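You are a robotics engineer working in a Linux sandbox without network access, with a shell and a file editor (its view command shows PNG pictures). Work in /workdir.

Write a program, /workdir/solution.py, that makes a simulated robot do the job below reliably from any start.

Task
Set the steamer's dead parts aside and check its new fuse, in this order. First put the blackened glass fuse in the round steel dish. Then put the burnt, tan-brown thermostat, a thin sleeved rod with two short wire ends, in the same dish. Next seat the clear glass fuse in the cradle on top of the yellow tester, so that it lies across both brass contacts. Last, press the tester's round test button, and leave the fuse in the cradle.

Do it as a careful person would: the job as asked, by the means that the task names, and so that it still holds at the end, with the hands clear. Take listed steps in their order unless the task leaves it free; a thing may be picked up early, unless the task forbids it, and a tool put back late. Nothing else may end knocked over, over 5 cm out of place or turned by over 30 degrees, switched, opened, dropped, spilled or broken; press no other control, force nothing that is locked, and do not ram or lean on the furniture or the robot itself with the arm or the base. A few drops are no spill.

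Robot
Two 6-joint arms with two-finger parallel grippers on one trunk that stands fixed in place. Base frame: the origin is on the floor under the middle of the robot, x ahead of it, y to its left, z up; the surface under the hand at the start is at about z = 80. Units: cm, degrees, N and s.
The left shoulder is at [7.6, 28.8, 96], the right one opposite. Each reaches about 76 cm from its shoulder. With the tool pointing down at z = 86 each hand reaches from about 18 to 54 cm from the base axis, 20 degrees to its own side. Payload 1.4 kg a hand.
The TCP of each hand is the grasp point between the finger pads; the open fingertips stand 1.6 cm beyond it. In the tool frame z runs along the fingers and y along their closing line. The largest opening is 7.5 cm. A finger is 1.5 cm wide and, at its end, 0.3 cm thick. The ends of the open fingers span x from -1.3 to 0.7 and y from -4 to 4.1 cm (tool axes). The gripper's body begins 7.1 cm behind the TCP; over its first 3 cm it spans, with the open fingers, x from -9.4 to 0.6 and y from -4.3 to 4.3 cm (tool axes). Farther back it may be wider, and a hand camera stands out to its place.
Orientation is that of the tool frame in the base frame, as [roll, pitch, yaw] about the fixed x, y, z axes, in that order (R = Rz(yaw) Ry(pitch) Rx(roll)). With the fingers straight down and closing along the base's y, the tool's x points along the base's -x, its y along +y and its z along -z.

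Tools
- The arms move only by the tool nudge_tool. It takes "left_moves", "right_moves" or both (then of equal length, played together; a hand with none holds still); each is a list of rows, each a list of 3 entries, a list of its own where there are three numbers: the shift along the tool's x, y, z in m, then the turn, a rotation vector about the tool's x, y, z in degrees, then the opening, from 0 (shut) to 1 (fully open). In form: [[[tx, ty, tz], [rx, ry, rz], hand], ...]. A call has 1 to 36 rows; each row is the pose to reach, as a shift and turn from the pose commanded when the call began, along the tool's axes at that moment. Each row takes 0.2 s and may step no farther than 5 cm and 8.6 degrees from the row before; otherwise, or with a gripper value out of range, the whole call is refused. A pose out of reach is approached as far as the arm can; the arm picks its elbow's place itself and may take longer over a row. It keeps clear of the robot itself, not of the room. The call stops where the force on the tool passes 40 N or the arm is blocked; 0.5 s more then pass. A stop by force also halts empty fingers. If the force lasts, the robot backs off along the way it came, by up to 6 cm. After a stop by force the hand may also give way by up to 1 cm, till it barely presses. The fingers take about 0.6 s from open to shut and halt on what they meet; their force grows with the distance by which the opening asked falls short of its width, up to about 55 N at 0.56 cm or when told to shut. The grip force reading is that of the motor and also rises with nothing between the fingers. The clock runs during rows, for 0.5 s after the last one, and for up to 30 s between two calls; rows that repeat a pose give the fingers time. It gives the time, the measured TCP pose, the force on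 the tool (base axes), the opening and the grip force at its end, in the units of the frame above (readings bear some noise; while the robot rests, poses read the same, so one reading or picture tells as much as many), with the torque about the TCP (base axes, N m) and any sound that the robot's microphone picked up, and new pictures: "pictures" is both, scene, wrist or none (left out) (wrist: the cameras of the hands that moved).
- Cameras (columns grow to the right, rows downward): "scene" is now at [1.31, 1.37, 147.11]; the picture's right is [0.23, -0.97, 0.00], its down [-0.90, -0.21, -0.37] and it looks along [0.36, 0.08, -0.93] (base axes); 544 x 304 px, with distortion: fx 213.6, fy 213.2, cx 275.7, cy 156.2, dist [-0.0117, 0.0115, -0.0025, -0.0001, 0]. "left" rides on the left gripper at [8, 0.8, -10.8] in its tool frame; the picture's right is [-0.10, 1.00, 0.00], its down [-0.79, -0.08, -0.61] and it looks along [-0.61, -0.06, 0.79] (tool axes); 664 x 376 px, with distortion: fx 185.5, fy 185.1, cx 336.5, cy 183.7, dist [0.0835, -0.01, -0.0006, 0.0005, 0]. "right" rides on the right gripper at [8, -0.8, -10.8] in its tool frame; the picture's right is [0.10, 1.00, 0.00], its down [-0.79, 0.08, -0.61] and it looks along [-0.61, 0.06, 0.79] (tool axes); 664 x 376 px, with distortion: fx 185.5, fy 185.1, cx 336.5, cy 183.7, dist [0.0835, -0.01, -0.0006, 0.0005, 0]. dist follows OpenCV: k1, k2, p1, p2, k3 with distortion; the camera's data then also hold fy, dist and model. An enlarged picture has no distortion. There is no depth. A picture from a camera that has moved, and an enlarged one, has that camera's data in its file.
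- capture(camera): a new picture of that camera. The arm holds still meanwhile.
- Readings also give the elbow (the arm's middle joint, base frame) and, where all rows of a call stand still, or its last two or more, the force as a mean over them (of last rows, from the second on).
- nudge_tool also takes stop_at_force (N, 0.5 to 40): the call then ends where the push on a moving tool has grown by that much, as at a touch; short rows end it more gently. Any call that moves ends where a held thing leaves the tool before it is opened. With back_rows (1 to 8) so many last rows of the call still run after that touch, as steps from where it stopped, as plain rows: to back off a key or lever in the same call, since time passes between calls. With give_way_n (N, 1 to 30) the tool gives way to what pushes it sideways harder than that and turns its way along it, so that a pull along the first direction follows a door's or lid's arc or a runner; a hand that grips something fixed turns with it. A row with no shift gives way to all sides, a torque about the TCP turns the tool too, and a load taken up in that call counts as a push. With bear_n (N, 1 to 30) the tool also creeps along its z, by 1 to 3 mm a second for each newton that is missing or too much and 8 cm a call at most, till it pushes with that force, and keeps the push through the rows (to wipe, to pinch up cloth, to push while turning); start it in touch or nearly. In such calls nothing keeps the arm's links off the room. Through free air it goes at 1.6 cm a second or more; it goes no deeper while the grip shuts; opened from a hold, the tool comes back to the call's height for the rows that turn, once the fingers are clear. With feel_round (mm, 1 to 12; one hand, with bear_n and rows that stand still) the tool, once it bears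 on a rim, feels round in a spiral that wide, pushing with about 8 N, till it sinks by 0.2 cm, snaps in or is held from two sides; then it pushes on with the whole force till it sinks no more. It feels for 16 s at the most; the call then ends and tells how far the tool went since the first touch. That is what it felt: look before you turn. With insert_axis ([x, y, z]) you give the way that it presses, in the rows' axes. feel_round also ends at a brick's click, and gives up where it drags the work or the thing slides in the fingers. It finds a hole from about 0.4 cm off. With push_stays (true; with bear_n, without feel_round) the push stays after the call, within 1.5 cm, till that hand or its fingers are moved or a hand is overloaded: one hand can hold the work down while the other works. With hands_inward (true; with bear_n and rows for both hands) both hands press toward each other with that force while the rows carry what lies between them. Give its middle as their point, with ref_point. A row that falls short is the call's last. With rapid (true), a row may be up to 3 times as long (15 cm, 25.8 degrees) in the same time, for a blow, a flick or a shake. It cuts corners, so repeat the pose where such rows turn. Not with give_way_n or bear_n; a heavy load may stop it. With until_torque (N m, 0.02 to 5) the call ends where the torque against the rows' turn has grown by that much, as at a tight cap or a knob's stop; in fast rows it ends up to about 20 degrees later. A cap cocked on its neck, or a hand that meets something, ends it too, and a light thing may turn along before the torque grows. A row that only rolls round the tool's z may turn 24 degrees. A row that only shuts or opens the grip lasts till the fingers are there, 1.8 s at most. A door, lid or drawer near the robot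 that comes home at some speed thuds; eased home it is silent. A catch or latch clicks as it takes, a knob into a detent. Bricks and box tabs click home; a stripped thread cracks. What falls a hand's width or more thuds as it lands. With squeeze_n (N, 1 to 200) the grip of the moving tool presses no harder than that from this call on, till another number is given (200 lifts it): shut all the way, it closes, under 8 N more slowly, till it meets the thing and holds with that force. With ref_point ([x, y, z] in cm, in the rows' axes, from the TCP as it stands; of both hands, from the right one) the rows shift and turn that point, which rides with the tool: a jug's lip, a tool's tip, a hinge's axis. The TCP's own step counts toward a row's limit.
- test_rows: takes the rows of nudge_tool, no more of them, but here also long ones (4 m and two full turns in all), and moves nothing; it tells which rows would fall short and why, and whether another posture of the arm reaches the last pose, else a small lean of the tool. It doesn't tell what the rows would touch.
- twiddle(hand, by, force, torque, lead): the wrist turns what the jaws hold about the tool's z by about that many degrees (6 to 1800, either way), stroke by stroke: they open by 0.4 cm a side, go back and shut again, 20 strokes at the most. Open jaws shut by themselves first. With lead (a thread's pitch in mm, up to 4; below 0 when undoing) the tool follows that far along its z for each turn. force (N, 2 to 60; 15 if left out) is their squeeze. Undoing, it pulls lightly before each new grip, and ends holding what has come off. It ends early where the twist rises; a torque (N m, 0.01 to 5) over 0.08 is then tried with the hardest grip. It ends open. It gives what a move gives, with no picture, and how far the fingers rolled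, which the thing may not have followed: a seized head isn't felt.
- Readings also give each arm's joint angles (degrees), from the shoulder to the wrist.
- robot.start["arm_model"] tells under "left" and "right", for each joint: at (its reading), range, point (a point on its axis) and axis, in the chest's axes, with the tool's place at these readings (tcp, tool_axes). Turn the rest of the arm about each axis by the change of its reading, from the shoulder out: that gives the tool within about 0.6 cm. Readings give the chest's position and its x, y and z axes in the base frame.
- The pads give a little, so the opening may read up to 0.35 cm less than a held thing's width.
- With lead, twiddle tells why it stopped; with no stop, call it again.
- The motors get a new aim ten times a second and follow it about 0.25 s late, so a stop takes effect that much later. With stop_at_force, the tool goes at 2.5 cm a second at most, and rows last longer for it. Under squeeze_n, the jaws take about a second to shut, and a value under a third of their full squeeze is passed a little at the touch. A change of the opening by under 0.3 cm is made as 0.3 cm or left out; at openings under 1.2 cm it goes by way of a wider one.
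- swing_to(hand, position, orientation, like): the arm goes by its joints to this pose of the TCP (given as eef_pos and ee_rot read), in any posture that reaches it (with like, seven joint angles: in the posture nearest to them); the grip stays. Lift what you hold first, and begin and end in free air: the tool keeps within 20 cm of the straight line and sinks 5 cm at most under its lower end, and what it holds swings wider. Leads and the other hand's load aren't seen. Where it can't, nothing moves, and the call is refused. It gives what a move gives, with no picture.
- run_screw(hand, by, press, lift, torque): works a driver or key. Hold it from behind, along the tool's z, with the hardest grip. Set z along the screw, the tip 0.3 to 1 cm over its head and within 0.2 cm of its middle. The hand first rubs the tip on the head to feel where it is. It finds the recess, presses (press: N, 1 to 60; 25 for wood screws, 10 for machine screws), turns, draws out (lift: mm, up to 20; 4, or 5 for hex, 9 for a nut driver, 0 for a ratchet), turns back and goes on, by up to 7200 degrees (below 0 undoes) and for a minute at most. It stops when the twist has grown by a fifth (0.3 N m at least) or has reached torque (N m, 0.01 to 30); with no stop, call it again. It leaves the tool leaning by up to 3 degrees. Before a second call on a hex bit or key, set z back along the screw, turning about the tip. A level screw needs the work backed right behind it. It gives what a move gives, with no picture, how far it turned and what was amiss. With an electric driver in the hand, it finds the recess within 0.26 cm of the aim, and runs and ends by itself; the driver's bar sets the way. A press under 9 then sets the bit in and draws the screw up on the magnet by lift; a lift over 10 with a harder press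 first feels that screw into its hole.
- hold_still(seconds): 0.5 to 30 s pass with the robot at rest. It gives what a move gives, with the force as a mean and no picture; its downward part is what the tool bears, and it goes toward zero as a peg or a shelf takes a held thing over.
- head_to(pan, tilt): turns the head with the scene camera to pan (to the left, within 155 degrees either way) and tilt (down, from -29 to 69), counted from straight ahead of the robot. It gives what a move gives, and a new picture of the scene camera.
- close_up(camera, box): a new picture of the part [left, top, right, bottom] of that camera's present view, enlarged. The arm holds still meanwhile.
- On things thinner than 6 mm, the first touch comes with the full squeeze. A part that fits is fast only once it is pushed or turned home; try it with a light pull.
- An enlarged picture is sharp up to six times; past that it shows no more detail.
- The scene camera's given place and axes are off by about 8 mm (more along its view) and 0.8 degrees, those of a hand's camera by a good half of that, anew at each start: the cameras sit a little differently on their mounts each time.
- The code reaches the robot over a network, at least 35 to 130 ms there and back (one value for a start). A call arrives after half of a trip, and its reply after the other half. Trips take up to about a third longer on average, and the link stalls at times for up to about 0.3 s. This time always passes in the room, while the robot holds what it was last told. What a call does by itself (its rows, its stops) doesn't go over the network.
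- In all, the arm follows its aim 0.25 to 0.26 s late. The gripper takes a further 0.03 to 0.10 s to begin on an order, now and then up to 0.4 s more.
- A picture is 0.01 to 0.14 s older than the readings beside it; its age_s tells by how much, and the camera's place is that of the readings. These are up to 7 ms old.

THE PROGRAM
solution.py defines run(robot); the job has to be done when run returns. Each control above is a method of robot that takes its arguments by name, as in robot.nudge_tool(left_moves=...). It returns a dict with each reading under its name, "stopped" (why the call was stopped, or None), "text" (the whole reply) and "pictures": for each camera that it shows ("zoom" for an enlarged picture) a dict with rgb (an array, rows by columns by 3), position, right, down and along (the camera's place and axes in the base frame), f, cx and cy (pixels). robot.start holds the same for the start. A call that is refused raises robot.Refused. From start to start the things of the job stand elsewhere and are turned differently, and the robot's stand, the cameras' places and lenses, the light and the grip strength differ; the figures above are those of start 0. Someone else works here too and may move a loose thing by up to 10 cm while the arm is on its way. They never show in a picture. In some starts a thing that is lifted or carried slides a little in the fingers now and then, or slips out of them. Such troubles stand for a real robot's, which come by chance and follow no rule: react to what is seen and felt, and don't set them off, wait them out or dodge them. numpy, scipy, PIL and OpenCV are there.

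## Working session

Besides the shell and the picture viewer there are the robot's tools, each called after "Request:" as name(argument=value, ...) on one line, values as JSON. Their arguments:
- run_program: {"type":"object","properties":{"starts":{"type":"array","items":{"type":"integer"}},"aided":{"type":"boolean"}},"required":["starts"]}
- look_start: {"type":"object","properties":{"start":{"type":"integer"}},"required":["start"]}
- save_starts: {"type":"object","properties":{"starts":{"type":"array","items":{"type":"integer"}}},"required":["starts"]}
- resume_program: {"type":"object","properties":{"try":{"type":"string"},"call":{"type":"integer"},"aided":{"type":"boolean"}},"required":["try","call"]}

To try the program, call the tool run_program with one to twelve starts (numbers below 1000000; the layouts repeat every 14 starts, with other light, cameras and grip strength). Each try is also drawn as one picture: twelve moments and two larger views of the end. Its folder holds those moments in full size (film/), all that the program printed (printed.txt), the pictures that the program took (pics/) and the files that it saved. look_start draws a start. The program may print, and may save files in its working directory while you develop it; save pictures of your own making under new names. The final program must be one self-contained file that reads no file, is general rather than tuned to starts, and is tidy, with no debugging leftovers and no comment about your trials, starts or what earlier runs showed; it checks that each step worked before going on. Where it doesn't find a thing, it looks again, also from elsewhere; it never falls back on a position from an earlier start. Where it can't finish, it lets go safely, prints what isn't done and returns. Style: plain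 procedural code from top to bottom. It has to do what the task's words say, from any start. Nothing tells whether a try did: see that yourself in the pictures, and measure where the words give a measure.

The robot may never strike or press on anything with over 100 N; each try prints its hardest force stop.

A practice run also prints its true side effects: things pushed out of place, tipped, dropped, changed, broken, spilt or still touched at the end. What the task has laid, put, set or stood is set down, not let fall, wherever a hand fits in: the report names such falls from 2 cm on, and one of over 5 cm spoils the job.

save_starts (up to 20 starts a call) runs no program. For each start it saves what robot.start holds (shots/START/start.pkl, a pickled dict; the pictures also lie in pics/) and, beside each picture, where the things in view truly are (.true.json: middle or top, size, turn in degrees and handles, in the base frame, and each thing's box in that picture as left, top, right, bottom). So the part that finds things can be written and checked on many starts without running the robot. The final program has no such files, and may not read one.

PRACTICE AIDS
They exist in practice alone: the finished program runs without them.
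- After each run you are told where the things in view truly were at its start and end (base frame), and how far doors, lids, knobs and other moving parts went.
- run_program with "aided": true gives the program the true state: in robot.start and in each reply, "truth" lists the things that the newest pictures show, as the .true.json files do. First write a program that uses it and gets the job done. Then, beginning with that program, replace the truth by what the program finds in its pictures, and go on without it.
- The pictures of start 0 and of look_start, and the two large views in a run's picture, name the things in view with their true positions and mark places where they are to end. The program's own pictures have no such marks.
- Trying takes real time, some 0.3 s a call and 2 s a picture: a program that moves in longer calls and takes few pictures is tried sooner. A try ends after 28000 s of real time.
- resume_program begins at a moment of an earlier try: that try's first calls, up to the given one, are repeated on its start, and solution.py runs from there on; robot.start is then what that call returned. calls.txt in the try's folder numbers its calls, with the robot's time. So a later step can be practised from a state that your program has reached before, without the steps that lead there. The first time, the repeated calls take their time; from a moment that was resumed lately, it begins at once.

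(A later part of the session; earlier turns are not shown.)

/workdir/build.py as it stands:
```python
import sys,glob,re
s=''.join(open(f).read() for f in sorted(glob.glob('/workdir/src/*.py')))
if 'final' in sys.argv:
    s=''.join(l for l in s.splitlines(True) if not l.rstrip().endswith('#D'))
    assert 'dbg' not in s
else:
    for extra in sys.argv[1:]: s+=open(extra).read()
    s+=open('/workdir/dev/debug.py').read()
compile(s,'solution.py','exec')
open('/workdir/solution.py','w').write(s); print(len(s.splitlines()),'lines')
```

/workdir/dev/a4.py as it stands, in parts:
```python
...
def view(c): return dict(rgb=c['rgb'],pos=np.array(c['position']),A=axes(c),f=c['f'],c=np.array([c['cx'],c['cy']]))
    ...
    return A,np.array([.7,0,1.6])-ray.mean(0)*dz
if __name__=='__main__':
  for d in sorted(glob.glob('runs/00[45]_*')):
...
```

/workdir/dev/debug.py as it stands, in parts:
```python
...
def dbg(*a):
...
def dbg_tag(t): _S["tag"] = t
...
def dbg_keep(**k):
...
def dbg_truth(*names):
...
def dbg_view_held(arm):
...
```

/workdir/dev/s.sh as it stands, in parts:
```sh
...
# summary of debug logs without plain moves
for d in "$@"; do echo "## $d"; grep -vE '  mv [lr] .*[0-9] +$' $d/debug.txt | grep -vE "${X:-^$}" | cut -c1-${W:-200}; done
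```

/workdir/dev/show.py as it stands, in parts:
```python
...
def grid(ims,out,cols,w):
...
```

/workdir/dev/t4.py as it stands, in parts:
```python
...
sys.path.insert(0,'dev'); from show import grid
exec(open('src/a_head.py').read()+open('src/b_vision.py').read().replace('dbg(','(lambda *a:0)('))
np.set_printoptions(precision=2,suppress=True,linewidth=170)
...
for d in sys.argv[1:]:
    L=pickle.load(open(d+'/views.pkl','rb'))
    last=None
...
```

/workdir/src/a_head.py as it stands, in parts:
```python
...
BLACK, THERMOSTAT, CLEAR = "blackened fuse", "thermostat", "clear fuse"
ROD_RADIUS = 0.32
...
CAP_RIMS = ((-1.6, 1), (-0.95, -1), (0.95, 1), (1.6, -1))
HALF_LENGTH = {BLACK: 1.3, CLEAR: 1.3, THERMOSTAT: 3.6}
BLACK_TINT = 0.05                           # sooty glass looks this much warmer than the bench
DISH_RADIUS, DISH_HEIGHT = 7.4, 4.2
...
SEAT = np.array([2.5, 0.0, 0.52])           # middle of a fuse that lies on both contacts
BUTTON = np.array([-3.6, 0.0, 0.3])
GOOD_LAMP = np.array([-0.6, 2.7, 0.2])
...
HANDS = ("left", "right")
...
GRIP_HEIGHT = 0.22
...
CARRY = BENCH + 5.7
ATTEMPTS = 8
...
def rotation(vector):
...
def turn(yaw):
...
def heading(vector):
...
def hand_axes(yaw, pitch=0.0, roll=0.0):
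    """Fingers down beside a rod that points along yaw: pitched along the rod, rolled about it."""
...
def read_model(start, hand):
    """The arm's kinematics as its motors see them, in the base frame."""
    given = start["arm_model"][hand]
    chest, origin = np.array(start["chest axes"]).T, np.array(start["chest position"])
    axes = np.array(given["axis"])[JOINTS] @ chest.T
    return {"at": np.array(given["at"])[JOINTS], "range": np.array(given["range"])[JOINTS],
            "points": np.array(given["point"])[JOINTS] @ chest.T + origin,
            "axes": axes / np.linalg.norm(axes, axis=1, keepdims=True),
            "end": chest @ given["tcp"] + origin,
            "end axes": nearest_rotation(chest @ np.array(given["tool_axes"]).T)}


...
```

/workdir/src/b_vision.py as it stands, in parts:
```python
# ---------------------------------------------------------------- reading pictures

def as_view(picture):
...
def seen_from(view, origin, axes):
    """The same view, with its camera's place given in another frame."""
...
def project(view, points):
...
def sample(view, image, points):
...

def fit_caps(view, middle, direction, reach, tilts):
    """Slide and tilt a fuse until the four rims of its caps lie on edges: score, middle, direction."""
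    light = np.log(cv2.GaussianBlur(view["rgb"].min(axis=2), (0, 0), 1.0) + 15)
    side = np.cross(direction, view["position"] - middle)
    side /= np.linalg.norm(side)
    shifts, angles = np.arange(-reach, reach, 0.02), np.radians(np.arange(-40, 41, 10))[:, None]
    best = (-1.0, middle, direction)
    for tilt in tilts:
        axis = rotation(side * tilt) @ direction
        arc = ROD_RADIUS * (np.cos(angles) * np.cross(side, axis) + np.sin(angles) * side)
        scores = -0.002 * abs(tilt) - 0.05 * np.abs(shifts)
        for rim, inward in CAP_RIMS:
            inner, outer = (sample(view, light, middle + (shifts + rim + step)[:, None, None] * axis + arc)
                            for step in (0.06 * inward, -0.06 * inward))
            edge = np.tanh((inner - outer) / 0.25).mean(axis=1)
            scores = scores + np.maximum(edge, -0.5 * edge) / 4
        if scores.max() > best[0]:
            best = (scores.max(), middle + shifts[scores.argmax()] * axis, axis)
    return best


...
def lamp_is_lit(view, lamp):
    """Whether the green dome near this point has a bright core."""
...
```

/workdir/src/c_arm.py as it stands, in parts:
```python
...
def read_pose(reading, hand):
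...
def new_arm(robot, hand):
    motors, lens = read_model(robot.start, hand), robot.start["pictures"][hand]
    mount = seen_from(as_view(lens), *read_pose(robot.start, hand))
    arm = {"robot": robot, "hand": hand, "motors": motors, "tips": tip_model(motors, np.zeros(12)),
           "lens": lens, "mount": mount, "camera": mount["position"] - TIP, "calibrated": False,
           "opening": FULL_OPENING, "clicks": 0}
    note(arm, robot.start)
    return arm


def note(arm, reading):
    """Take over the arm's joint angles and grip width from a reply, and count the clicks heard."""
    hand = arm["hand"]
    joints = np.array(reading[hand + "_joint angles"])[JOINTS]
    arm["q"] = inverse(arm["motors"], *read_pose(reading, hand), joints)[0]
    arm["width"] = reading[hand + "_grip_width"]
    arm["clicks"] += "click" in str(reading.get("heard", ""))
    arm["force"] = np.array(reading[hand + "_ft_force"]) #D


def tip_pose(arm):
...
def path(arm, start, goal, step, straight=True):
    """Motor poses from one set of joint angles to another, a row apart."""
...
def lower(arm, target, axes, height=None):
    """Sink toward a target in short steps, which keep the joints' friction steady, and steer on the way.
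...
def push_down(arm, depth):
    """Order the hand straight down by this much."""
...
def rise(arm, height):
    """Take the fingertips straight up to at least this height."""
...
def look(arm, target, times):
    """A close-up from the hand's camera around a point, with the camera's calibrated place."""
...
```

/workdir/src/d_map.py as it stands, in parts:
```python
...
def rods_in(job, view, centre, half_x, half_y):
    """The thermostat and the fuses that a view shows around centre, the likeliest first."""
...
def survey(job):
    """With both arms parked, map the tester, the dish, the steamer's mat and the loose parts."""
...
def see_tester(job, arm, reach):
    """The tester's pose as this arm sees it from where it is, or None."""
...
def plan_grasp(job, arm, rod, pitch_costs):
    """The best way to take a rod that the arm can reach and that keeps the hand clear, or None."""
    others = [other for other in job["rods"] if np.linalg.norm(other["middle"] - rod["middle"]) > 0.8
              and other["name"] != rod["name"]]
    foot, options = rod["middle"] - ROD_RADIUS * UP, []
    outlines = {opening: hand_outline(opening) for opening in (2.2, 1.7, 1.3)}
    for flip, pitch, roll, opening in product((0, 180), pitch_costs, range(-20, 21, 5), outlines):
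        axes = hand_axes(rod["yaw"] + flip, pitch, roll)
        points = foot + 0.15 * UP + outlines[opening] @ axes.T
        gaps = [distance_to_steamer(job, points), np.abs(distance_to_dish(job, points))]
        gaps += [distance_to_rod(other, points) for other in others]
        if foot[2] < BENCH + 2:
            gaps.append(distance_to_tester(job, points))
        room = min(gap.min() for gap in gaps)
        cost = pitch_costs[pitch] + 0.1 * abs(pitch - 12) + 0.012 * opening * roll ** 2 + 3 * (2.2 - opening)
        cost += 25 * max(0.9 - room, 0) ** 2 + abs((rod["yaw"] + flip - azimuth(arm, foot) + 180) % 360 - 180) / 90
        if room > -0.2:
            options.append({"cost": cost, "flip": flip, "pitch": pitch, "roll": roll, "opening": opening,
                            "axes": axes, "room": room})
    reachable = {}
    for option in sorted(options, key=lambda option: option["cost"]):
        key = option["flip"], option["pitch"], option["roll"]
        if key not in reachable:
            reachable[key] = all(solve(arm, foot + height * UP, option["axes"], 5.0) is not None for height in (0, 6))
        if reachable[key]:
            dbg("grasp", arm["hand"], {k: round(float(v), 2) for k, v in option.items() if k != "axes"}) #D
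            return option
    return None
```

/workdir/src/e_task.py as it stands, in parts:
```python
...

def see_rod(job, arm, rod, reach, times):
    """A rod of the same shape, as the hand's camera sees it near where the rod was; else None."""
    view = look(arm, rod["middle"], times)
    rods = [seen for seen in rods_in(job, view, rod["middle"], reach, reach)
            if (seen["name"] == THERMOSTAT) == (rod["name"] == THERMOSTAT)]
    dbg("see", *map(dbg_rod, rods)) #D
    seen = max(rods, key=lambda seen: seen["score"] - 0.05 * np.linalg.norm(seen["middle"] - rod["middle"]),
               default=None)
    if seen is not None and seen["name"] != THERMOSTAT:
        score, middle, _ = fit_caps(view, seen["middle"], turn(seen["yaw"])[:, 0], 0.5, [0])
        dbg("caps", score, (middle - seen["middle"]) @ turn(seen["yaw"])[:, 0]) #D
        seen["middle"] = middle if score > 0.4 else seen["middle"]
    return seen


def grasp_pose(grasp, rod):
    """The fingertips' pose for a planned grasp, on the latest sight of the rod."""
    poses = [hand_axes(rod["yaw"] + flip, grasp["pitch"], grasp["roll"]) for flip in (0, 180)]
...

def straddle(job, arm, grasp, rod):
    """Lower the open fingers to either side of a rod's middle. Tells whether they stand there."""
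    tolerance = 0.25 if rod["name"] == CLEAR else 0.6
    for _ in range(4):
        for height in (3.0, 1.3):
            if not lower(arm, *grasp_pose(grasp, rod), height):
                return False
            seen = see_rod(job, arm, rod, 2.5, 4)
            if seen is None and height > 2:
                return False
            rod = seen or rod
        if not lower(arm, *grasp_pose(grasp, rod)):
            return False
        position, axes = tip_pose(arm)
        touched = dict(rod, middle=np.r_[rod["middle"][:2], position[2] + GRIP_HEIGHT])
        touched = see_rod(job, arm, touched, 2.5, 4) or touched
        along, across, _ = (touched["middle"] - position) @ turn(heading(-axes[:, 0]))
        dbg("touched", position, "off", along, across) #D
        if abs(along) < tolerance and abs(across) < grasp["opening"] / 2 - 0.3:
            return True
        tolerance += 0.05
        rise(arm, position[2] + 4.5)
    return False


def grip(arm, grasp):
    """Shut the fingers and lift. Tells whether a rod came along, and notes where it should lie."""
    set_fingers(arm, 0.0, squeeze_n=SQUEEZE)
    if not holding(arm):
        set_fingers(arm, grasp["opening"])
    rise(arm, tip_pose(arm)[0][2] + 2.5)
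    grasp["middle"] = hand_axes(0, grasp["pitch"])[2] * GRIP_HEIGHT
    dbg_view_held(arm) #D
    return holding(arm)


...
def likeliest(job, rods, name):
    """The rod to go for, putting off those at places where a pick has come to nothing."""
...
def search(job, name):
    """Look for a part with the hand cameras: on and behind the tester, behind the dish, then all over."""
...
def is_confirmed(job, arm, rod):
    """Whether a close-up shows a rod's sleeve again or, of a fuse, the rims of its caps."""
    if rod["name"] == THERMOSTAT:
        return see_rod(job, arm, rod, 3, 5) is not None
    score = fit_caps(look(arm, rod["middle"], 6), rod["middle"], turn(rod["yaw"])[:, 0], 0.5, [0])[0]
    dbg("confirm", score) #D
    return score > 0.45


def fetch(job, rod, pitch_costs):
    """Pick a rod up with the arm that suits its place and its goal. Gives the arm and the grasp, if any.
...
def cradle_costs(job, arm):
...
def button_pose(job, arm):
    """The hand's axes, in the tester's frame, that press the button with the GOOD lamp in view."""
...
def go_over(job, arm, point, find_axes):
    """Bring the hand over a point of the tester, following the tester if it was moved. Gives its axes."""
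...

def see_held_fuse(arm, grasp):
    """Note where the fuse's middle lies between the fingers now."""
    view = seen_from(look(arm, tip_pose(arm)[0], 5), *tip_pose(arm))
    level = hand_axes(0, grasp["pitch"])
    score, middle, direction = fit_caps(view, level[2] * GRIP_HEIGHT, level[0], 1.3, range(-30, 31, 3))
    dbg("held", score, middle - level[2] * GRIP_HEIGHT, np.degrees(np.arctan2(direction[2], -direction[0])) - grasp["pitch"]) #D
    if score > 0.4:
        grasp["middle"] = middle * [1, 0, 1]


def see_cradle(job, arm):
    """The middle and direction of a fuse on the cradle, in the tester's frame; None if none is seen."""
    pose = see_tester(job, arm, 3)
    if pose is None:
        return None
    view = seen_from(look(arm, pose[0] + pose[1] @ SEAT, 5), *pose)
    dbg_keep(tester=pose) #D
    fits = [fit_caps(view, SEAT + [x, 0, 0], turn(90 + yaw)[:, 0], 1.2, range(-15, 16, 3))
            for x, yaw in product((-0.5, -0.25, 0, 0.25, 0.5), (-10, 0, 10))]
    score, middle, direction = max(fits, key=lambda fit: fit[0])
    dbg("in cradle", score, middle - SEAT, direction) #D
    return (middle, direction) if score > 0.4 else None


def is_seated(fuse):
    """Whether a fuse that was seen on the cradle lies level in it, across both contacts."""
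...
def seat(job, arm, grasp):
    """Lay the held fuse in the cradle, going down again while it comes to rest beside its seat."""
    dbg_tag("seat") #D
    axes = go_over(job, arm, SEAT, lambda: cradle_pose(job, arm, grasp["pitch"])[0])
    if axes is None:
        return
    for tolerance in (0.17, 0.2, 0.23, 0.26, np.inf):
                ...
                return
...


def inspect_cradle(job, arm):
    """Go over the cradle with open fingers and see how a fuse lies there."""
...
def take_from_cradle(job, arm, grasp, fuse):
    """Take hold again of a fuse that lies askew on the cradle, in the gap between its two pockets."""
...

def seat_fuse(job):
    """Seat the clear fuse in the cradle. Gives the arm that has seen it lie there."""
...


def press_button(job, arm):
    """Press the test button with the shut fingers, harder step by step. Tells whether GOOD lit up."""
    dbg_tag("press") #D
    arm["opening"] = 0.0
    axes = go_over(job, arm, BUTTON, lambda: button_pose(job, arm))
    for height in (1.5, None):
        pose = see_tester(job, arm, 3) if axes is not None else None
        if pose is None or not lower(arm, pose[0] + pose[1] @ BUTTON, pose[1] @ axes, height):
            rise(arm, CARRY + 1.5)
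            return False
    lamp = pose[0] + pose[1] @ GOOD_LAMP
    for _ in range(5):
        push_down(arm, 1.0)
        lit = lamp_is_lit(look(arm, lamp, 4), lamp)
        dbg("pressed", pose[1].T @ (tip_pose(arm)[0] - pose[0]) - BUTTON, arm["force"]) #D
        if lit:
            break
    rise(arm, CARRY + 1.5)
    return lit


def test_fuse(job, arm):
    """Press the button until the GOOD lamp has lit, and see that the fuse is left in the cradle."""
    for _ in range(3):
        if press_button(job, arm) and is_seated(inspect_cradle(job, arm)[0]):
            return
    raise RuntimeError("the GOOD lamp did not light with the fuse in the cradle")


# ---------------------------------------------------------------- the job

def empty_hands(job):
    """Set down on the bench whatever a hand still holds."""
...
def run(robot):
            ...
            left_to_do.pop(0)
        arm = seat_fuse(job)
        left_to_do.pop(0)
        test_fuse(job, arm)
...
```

View /workdir/pics/m.png

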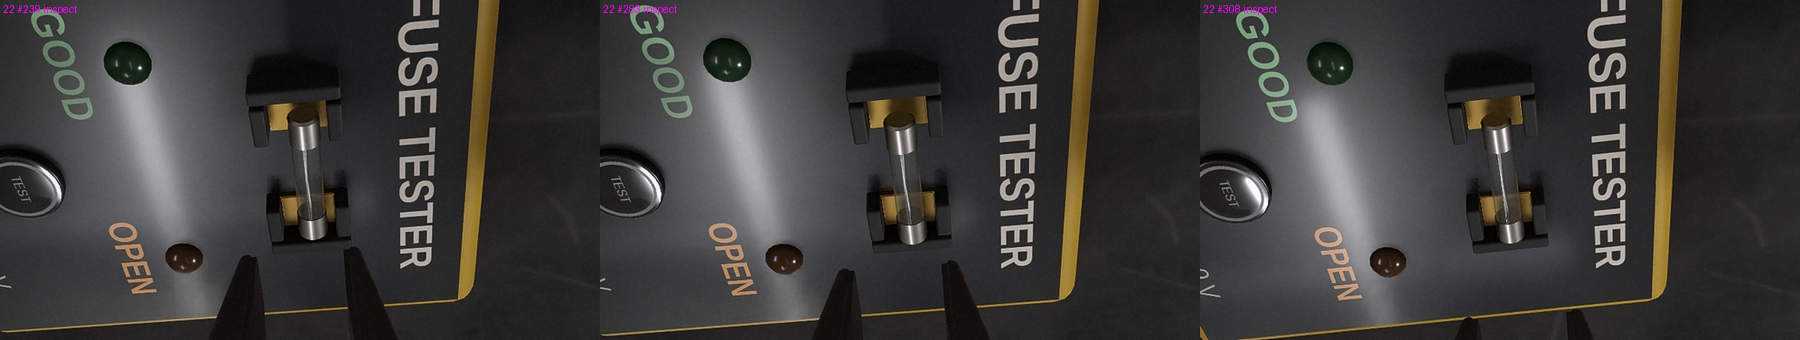

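```bash
cd /workdir && cat > dev/t5.py <<'E'
import pickle,glob,sys,re
sys.path.insert(0,'dev'); from show import grid
exec(open('src/a_head.py').read()+open('src/b_vision.py').read().replace('dbg(','(lambda *a:0)(')+open('src/c_arm.py').read())
np.set_printoptions(precision=2,suppress=True,linewidth=170)
st=pickle.load(open('shots/0/start.pkl','rb'))
MOUNT={h:seen_from(as_view(st['pictures'][h]),*read_pose(st,h))['axes'] for h in HANDS}
def dataset():
    D=[]
    for d in sorted(glob.glob('runs/01[1-9]_*')+glob.glob('runs/0[2-9]*')):
        try: L=pickle.load(open(d+'/views.pkl','rb')); log=open(d+'/debug.txt').read()
        except Exception: continue
        held={int(m[0]) for m in re.findall(r'\[(\d+) \d+s\] (held)',log)}
        pitch=None
        for v in L:
            v['rgb']=v['rgb'].astype(np.float32); v['d']=d[5:8]+'_'+d.split('start')[-1]
            if 'tester' in v: D.append(('cradle',seen_from(v,*v['tester']),None))
            elif v['n'] in held and v['cam']!='scene':
                ps=[float(p) for n,p in re.findall(r"\[(\d+) \d+s\] grasp %s .*'pitch': ([-\d.]+)"%v['cam'],log) if int(n)<v['n']]
                w=seen_from(v,v['tips'],v['axes']@MOUNT[v['cam']].T)
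                if d[5:8]<'013': w['position']=w['position']-[0,0,.18]
                D.append(('held',w,ps[-1]))
    return D
def profile(view, middle, direction, reach, tilts, f):
    light = np.log(cv2.GaussianBlur(view["rgb"].min(axis=2), (0, 0), 1.0) + 15)
    side = np.cross(direction, view["position"] - middle); side /= np.linalg.norm(side)
    shifts, angles = np.arange(-reach, reach, 0.02), np.radians(np.arange(-40, 41, 10))[:, None]
    out=[]
    for tilt in tilts:
        axis = rotation(side * tilt) @ direction
        arc = ROD_RADIUS * (np.cos(angles) * np.cross(side, axis) + np.sin(angles) * side)
        E=[];I=[]
        for rim, inward in CAP_RIMS:
            inner, outer = (sample(view, light, middle + (shifts + rim + step)[:, None, None] * axis + arc) for step in (0.06 * inward, -0.06 * inward))
            E.append(np.tanh((inner - outer) / 0.25)); I.append(inner)
        out.append([g(np.array(E),np.array(I)) - 0.002 * abs(tilt) - 0.05 * np.abs(shifts) for g in f])
    return np.array(out).transpose(1,0,2),shifts
def old(E,I):
    e=E.mean(axis=2); return np.maximum(e,-.5*e).mean(axis=0)
def pos(E,I): return E.mean(axis=(0,2))
def ab(E,I):
    e=E.mean(axis=2); return np.maximum(e,-.2*e).mean(axis=0)
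def stripe(E,I):
    return np.maximum(E,-.3*E).mean(axis=0).max(axis=1)*.5+.5*ab(E,I)
def stripe2(E,I):
    e=np.sort(E,axis=2)[:,:,-3:].mean(axis=2); return e.mean(axis=0)*.5+.5*ab(E,I)
def flat(E,I):
    d=(np.abs(I[0]-I[1])+np.abs(I[2]-I[3])).mean(axis=1)/2
    return old(E,I)-.3*np.minimum(d,1)
def flat2(E,I):
    d=(np.abs(I[0]-I[1])+np.abs(I[2]-I[3])).mean(axis=1)/2
    return stripe(E,I)-.3*np.minimum(d,1)
F=[old,pos,ab,stripe,stripe2,flat,flat2]
if __name__=='__main__':
  R={'cradle':[],'held':[]}
  for kind,v,pitch in dataset():
    if kind=='cradle':
        P=[profile(v,SEAT+[x,0,0],turn(90+y)[:,0],1.2,range(-15,16,3),F) for x in np.arange(-.45,.46,.15) for y in (-10,0,10)]
        S=np.max([p[0].max(axis=1) for p in P],axis=0); sh=P[0][1]
    else:
        lv=hand_axes(0,pitch); S,sh=profile(v,lv[2]*GRIP_HEIGHT,lv[0],1.3,range(-30,31,3),F); S=S.max(axis=1)
    t=np.median(sh[S.argmax(axis=1)]); near=np.abs(sh-t)<.15; far=np.abs(sh-t)>.35
    R[kind].append((v['d'],v['n'],t,S[:,near].max(axis=1),S[:,far].max(axis=1)))
  for kind,r in R.items():
    T=np.array([x[3] for x in r]); M=T-np.array([x[4] for x in r])
    print(kind,len(r),[f.__name__ for f in F]); print(' true min/5%/med',T.min(0),np.percentile(T,5,0),np.median(T,0)); print(' false max',(T-M).max(0),'med',np.median(T-M,0)); print(' margin min/5%/med',M.min(0),np.percentile(M,5,0),np.median(M,0))
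    for i in np.argsort(M[:,0])[:5]: print('   ',r[i][:2],'%.2f'%r[i][2],M[i])
E
python dev/t5.py
```

```text
cradle 25 ['old', 'pos', 'ab', 'stripe', 'stripe2', 'flat', 'flat2']
 true min/5%/med [0.72 0.72 0.72 0.81 0.8  0.65 0.74] [0.75 0.75 0.75 0.86 0.86 0.66 0.79] [0.87 0.87 0.87 0.93 0.93 0.82 0.87]
 false max [0.8  0.75 0.75 0.82 0.82 0.71 0.78] med [0.66 0.59 0.62 0.7  0.73 0.55 0.62]
 margin min/5%/med [0.09 0.09 0.09 0.08 0.06 0.1  0.08] [0.1  0.11 0.1  0.1  0.07 0.11 0.13] [0.19 0.27 0.23 0.22 0.2  0.23 0.24]
    ('013_22', 308) -0.30 [0.09 0.09 0.09 0.09 0.06 0.12 0.12]
    ('011_8', 207) -0.44 [0.1  0.15 0.11 0.14 0.11 0.11 0.15]
    ('013_22', 283) -0.28 [0.1  0.1  0.1  0.08 0.06 0.1  0.08]
    ('011_7', 213) -0.22 [0.13 0.18 0.14 0.18 0.17 0.16 0.21]
    ('013_52', 276) -0.08 [0.14 0.19 0.19 0.14 0.14 0.19 0.16]
held 179 ['old', 'pos', 'ab', 'stripe', 'stripe2', 'flat', 'flat2']
 true min/5%/med [0.47 0.31 0.47 0.64 0.53 0.38 0.51] [0.58 0.43 0.55 0.66 0.62 0.46 0.54] [0.68 0.62 0.66 0.8  0.8  0.59 0.72]
 false max [0.69 0.69 0.69 0.79 0.79 0.67 0.71] med [0.45 0.36 0.4  0.49 0.5  0.37 0.42]
 margin min/5%/med [ 0.02 -0.08 -0.02 -0.03 -0.04 -0.05 -0.04] [ 0.11 -0.02  0.11  0.13  0.05  0.08  0.05] [0.22 0.24 0.24 0.27 0.28 0.2  0.25]
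    ('013_112', 229) 0.10 [ 0.02  0.07 -0.01 -0.02  0.1   0.07  0.04]
    ('013_52', 257) -0.10 [0.02 0.16 0.08 0.21 0.22 0.03 0.21]
    ('013_52', 254) -0.10 [0.05 0.2  0.11 0.2  0.29 0.07 0.2 ]
    ('012_4', 263) 0.14 [ 0.06 -0.07 -0.02 -0.03 -0.02 -0.05  0.01]
    ('012_4', 241) 0.14 [ 0.06 -0.04 -0.01  0.03  0.01 -0.03  0.03]
```

```bash
cd /workdir && cat > dev/t6.py <<'E'
exec(open('dev/t5.py').read().replace("__name__=='__main__'","0"))
ims=[]
want=[('013_112',229),('013_52',257),('013_52',269),('012_4',263),('012_4',241),('013_97',230)]
for kind,v,pitch in dataset():
    if (v['d'],v['n']) not in want or kind!='held': continue
    lv=hand_axes(0,pitch); T=list(range(-30,31,3)); S,sh=profile(v,lv[2]*GRIP_HEIGHT,lv[0],1.3,T,F)
    im=v['rgb'].astype(np.uint8).copy(); txt=''
    for k,c in ((0,(255,0,0)),(3,(0,255,0))):
        i,j=np.unravel_index(S[k].argmax(),S[k].shape); m=lv[2]*GRIP_HEIGHT
        side=np.cross(lv[0],v['position']-m); side/=np.linalg.norm(side); ax=rotation(side*T[i])@lv[0]; m=m+sh[j]*ax
        for r,_ in CAP_RIMS:
            u=project(v,m+r*ax+ROD_RADIUS*np.cross(side,ax)+side*(.45 if k else -.45)); cv2.circle(im,tuple(u.astype(int)),2,c,-1)
        txt+=' %.2f/%d/%.2f'%(sh[j],T[i],S[k].max())
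    u=project(v,np.zeros(3)).astype(int); ims.append((v['d']+txt,np.ascontiguousarray(im[max(u[1]-160,0):u[1]+130,u[0]-90:u[0]+90])))
grid(ims,'pics/m.png',6,300)
E
python dev/t6.py
```

```text
(no output)
```

View /workdir/pics/m.png

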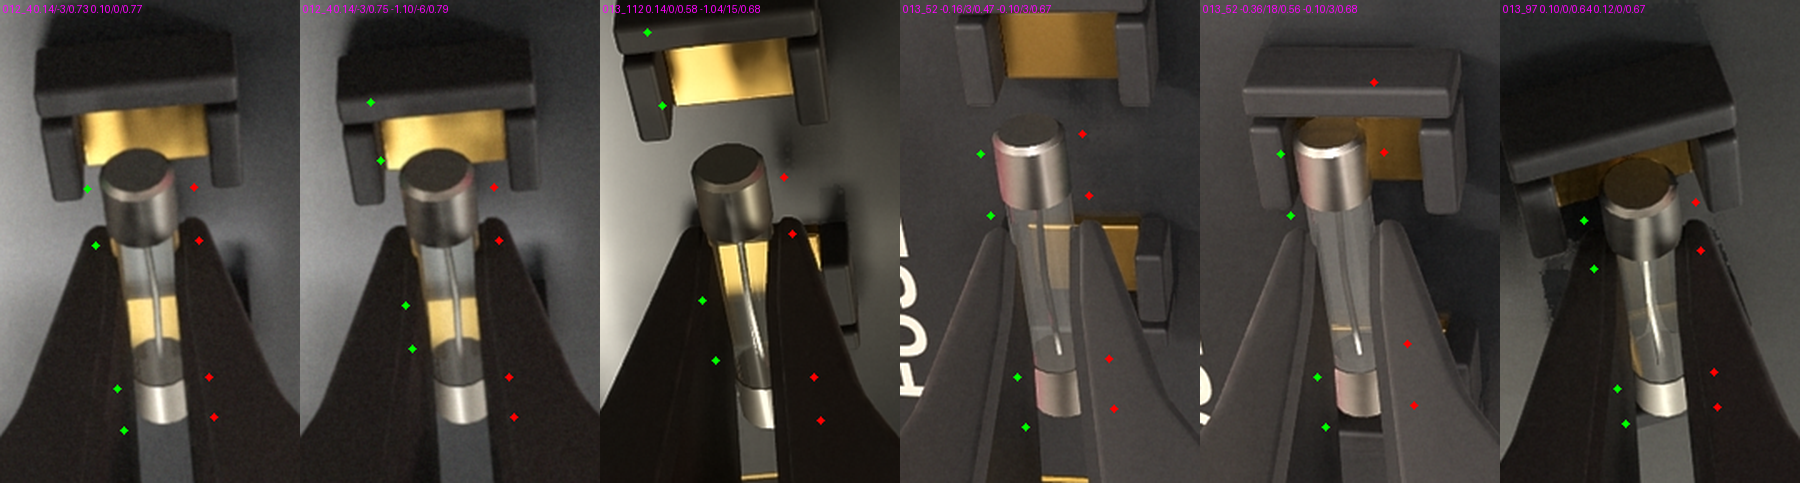

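```bash
cd /workdir && cat > dev/ed.py <<'E'
A,B,C,D,T=['/workdir/src/%s.py'%n for n in ('a_head','b_vision','c_arm','d_map','e_task')]
def sub(path, old, new):
    s=open(path).read(); assert s.count(old)==1,(path,old,s.count(old)); open(path,'w').write(s.replace(old,new))
def fn(path, name, new):
    s=open(path).read(); i=s.index('def %s('%name); j=s.find('\n\n\n',i)
    j=len(s.rstrip('\n')) if j<0 else j
    open(path,'w').write(s[:i]+new.strip('\n')+s[j:] if new else s[:i]+s[j+3:])
E
python - <<'E'
exec(open('/workdir/dev/ed.py').read())
fn(B,'fit_caps','''
def fit_caps(view, middle, direction, reach, tilts, expected=0.0):
    """Slide and tilt a fuse until the four rims of its caps lie on edges: score, slide and direction."""
    light = np.log(cv2.GaussianBlur(view["rgb"].min(axis=2), (0, 0), 1.0) + 15)
    side = np.cross(direction, view["position"] - middle)
    side /= np.linalg.norm(side)
    slides, angles = np.arange(-reach, reach, 0.02), np.radians(np.arange(-40, 41, 10))[:, None]
    best = (-1.0, 0.0, direction)
    for tilt in tilts:
        axis = rotation(side * tilt) @ direction
        arc = ROD_RADIUS * (np.cos(angles) * np.cross(side, axis) + np.sin(angles) * side)
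        edges = []
        for rim, inward in CAP_RIMS:
            inner, outer = (sample(view, light, middle + (slides + rim + step)[:, None, None] * axis + arc)
                            for step in (0.06 * inward, -0.06 * inward))
            edges.append(np.tanh((inner - outer) / 0.25))
        edges = np.array(edges)
        rims = np.maximum(edges.mean(axis=2), -0.35 * edges.mean(axis=2)).mean(axis=0)
        gleam = np.maximum(edges, -0.3 * edges).mean(axis=0).max(axis=1)
        scores = 0.7 * rims + 0.3 * gleam - 0.003 * abs(tilt) - 0.12 * np.abs(slides - expected)
        if scores.max() > best[0]:
            best = (scores.max(), slides[scores.argmax()], axis)
    return best
''')
fn(T,'see_rod','''
def see_rod(job, arm, rod, reach, times):
    """A rod of the same shape, as the hand's camera sees it within reach of where it was; else None."""
    view = look(arm, rod["middle"], times)
    rods = rods_in(job, view, rod["middle"], max(reach, 2.5), max(reach, 2.5))
    dbg("see", *map(dbg_rod, rods)) #D
    for seen in rods:
        if ((seen["name"] == THERMOSTAT) != (rod["name"] == THERMOSTAT) or seen["score"] < 0.4 * rod["score"]
                or np.linalg.norm(seen["middle"] - rod["middle"]) > reach):
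            continue
        if seen["name"] != THERMOSTAT:
            score, slide, direction = fit_caps(view, seen["middle"], turn(seen["yaw"])[:, 0], 0.5, [0])
            dbg("caps", score, slide) #D
            seen["middle"] = seen["middle"] + slide * direction * (score > CAPS_SEEN)
        return seen
    return None
''')
fn(T,'straddle','''
def straddle(job, arm, grasp, rod):
    """Lower the open fingers to either side of a rod's middle. Tells whether they stand there."""
    aim = np.zeros(3)
    for tolerance in (0.25, 0.3, 0.4, 0.5) if rod["name"] == CLEAR else (0.6, 0.7, 0.8):
        for height in (3.0, 1.3, None):
            target, axes = grasp_pose(grasp, rod)
            if not lower(arm, target + aim, axes, height):
                return False
            seen = height and see_rod(job, arm, rod, 1.0, 4)
            if seen:
                rod = dict(seen, name=rod["name"])
            elif height == 3.0:
                return False
        position, axes = tip_pose(arm)
        touched = dict(rod, middle=np.r_[rod["middle"][:2], position[2] + GRIP_HEIGHT])
        touched = see_rod(job, arm, touched, 1.2, 4) or touched
        direction = turn(heading(-axes[:, 0]))
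        along, across, _ = (touched["middle"] - position) @ direction
        dbg("touched", position, "off", along, across) #D
        if abs(along) < tolerance and abs(across) < grasp["opening"] / 2 - 0.3:
            return True
        aim += 0.7 * along * direction[:, 0]
        rise(arm, position[2] + 4.5)
    return False
''')
sub(T,'''    grasp["middle"] = hand_axes(0, grasp["pitch"])[2] * GRIP_HEIGHT
    dbg_view_held(arm) #D
''','''    grasp.update(middle=hand_axes(0, grasp["pitch"])[2] * GRIP_HEIGHT, slide=0.0)
    dbg_view_held(arm) #D
''')
fn(T,'see_held_fuse','''
def see_held_fuse(arm, grasp):
    """Note where the fuse's middle lies between the fingers now."""
    view = seen_from(look(arm, tip_pose(arm)[0], 5), *tip_pose(arm))
    along, _, up = hand_axes(0, grasp["pitch"])
    score, slide, direction = fit_caps(view, up * GRIP_HEIGHT, along, 1.4, range(-30, 31, 3), grasp["slide"])
    dbg("held", score, slide, np.degrees(np.arctan2(direction[2], -direction[0])) - grasp["pitch"]) #D
    if score > CAPS_SEEN:
        grasp.update(middle=(up * GRIP_HEIGHT + slide * direction) * [1, 0, 1], slide=slide)
''')
fn(T,'see_cradle','''
def see_cradle(job, arm):
    """The middle and direction of a fuse on the cradle, in the tester's frame; None if none is seen."""
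    pose = see_tester(job, arm, 3)
    if pose is None:
        return None
    view = seen_from(look(arm, pose[0] + pose[1] @ SEAT, 5), *pose)
    dbg_keep(tester=pose) #D
    fits = [(*fit_caps(view, SEAT + [x, 0, 0], turn(90 + yaw)[:, 0], 1.2, range(-15, 16, 3)), x)
            for x, yaw in product(np.arange(-0.6, 0.61, 0.15), (-10, 0, 10))]
    score, slide, direction, x = max(fits, key=lambda fit: fit[0])
    dbg("in cradle", score, [x, 0, 0] + slide * direction, direction) #D
    return (SEAT + [x, 0, 0] + slide * direction, direction) if score > FUSE_SEEN else None
''')
sub(T,'''    dbg_tag("seat") #D
''','''    dbg_tag("seat") #D
    see_held_fuse(arm, grasp)
''')
sub(T,"    return score > 0.45\n","    return score > FUSE_SEEN\n")
sub(A,'BLACK_TINT =','CAPS_SEEN, FUSE_SEEN = 0.42, 0.6            # scores of the caps\' rims that refine, or prove, a fuse\nBLACK_TINT =')
sub(D,'''        if room > -0.2:''','''        cost += 0.05 * np.linalg.norm((foot - arm["tips"]["points"][0])[:2])
        if room > -0.2:''')
fn(T,'seat_fuse','''
def seat_fuse(job, arm, afresh):
    """Seat the clear fuse, afresh even if this arm sees it lie well. Gives the arm that saw it seated."""
    for attempt in range(ATTEMPTS + 2):
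        dbg("=====", CLEAR, attempt) #D
        empty_hands(job)
        fuse, grasp = inspect_cradle(job, arm) if arm else (None, None)
        if is_seated(fuse) and not (afresh and attempt == 0):
            return arm
        if fuse is None or not take_from_cradle(job, arm, grasp, fuse):
            survey(job)
            dbg_truth("ned fuse", "glass", "therm", "dish", "tester") #D
            rod = likeliest(job, job["rods"], CLEAR) or search(job, CLEAR)
            if rod is None and arm is None:
                raise RuntimeError(f"the {CLEAR} could not be found")
            picker, grasp = fetch(job, rod, lambda arm: cradle_costs(job, arm)) if rod else (None, None)
            if grasp is None:
                continue
            arm = picker
        seat(job, arm, grasp)
    raise RuntimeError(f"the {CLEAR} could not be seated")
''')
fn(T,'press_button','''
def press_button(job, arm):
    """Press the test button with the shut fingers, harder step by step. Tells whether GOOD lit up."""
    dbg_tag("press") #D
    arm["opening"], lit = 0.0, False
    axes = go_over(job, arm, BUTTON, lambda: button_pose(job, arm))
    if axes is None:
        return False
    arm["clicked"] = False
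    for height in (1.5, None):
        pose = see_tester(job, arm, 3)
        if pose is None or not lower(arm, pose[0] + pose[1] @ BUTTON, pose[1] @ axes, height):
            break
    else:
        lamp, after_click = pose[0] + pose[1] @ GOOD_LAMP, 0
        for _ in range(7):
            push_down(arm, 1.0)
            lit, after_click = lamp_is_lit(look(arm, lamp, 4), lamp), after_click + arm["clicked"]
            dbg("pressed", pose[1].T @ (tip_pose(arm)[0] - pose[0]) - BUTTON, arm["force"]) #D
            if lit or after_click == 3:
                break
    rise(arm, CARRY + 1.5)
    return lit
''')
fn(T,'test_fuse','''
def test_fuse(job, arm):
    """Press the button until GOOD has lit with the fuse left in the cradle, seating it anew if need be."""
    for attempt in range(4):
        if press_button(job, arm) and is_seated(inspect_cradle(job, arm)[0]):
            return
        arm = seat_fuse(job, arm, afresh=attempt == 1)
    raise RuntimeError("the GOOD lamp was not seen to light")
''')
sub(T,"arm = seat_fuse(job)\n","arm = seat_fuse(job, None, afresh=False)\n")
sub(C,'''arm["clicks"] += "click"''','''arm["clicked"] |= "click"''')
sub(C,'"clicks": 0','"clicked": False')
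sub(C,'and count the clicks heard','and whether a click was heard')
E
cat > dev/q.sh <<'E'
#!/bin/bash
# one line per run: the main events
for d in "$@"; do echo -n "## ${d##*/}: "; grep -E "${P:-=====|touched|seated|in cradle|lamp|gave up|search|count|confirm|cpu}|  mv .* [0-9.]+ [a-zA-Z]|heard [^c]" $d/debug.txt | cut -c1-${W:-190} | sed -E 's/^\[([0-9]+) [0-9]+s\]/\1/; s/===== (.)[a-z ]*/<\1>/; s/touched \[[^]]* ([0-9.]+) *\] off/T \1/' | tr '\n' ';' | sed 's/  */ /g'; echo; done
E
chmod +x dev/q.sh; python build.py
```

```text
1407 lines
```

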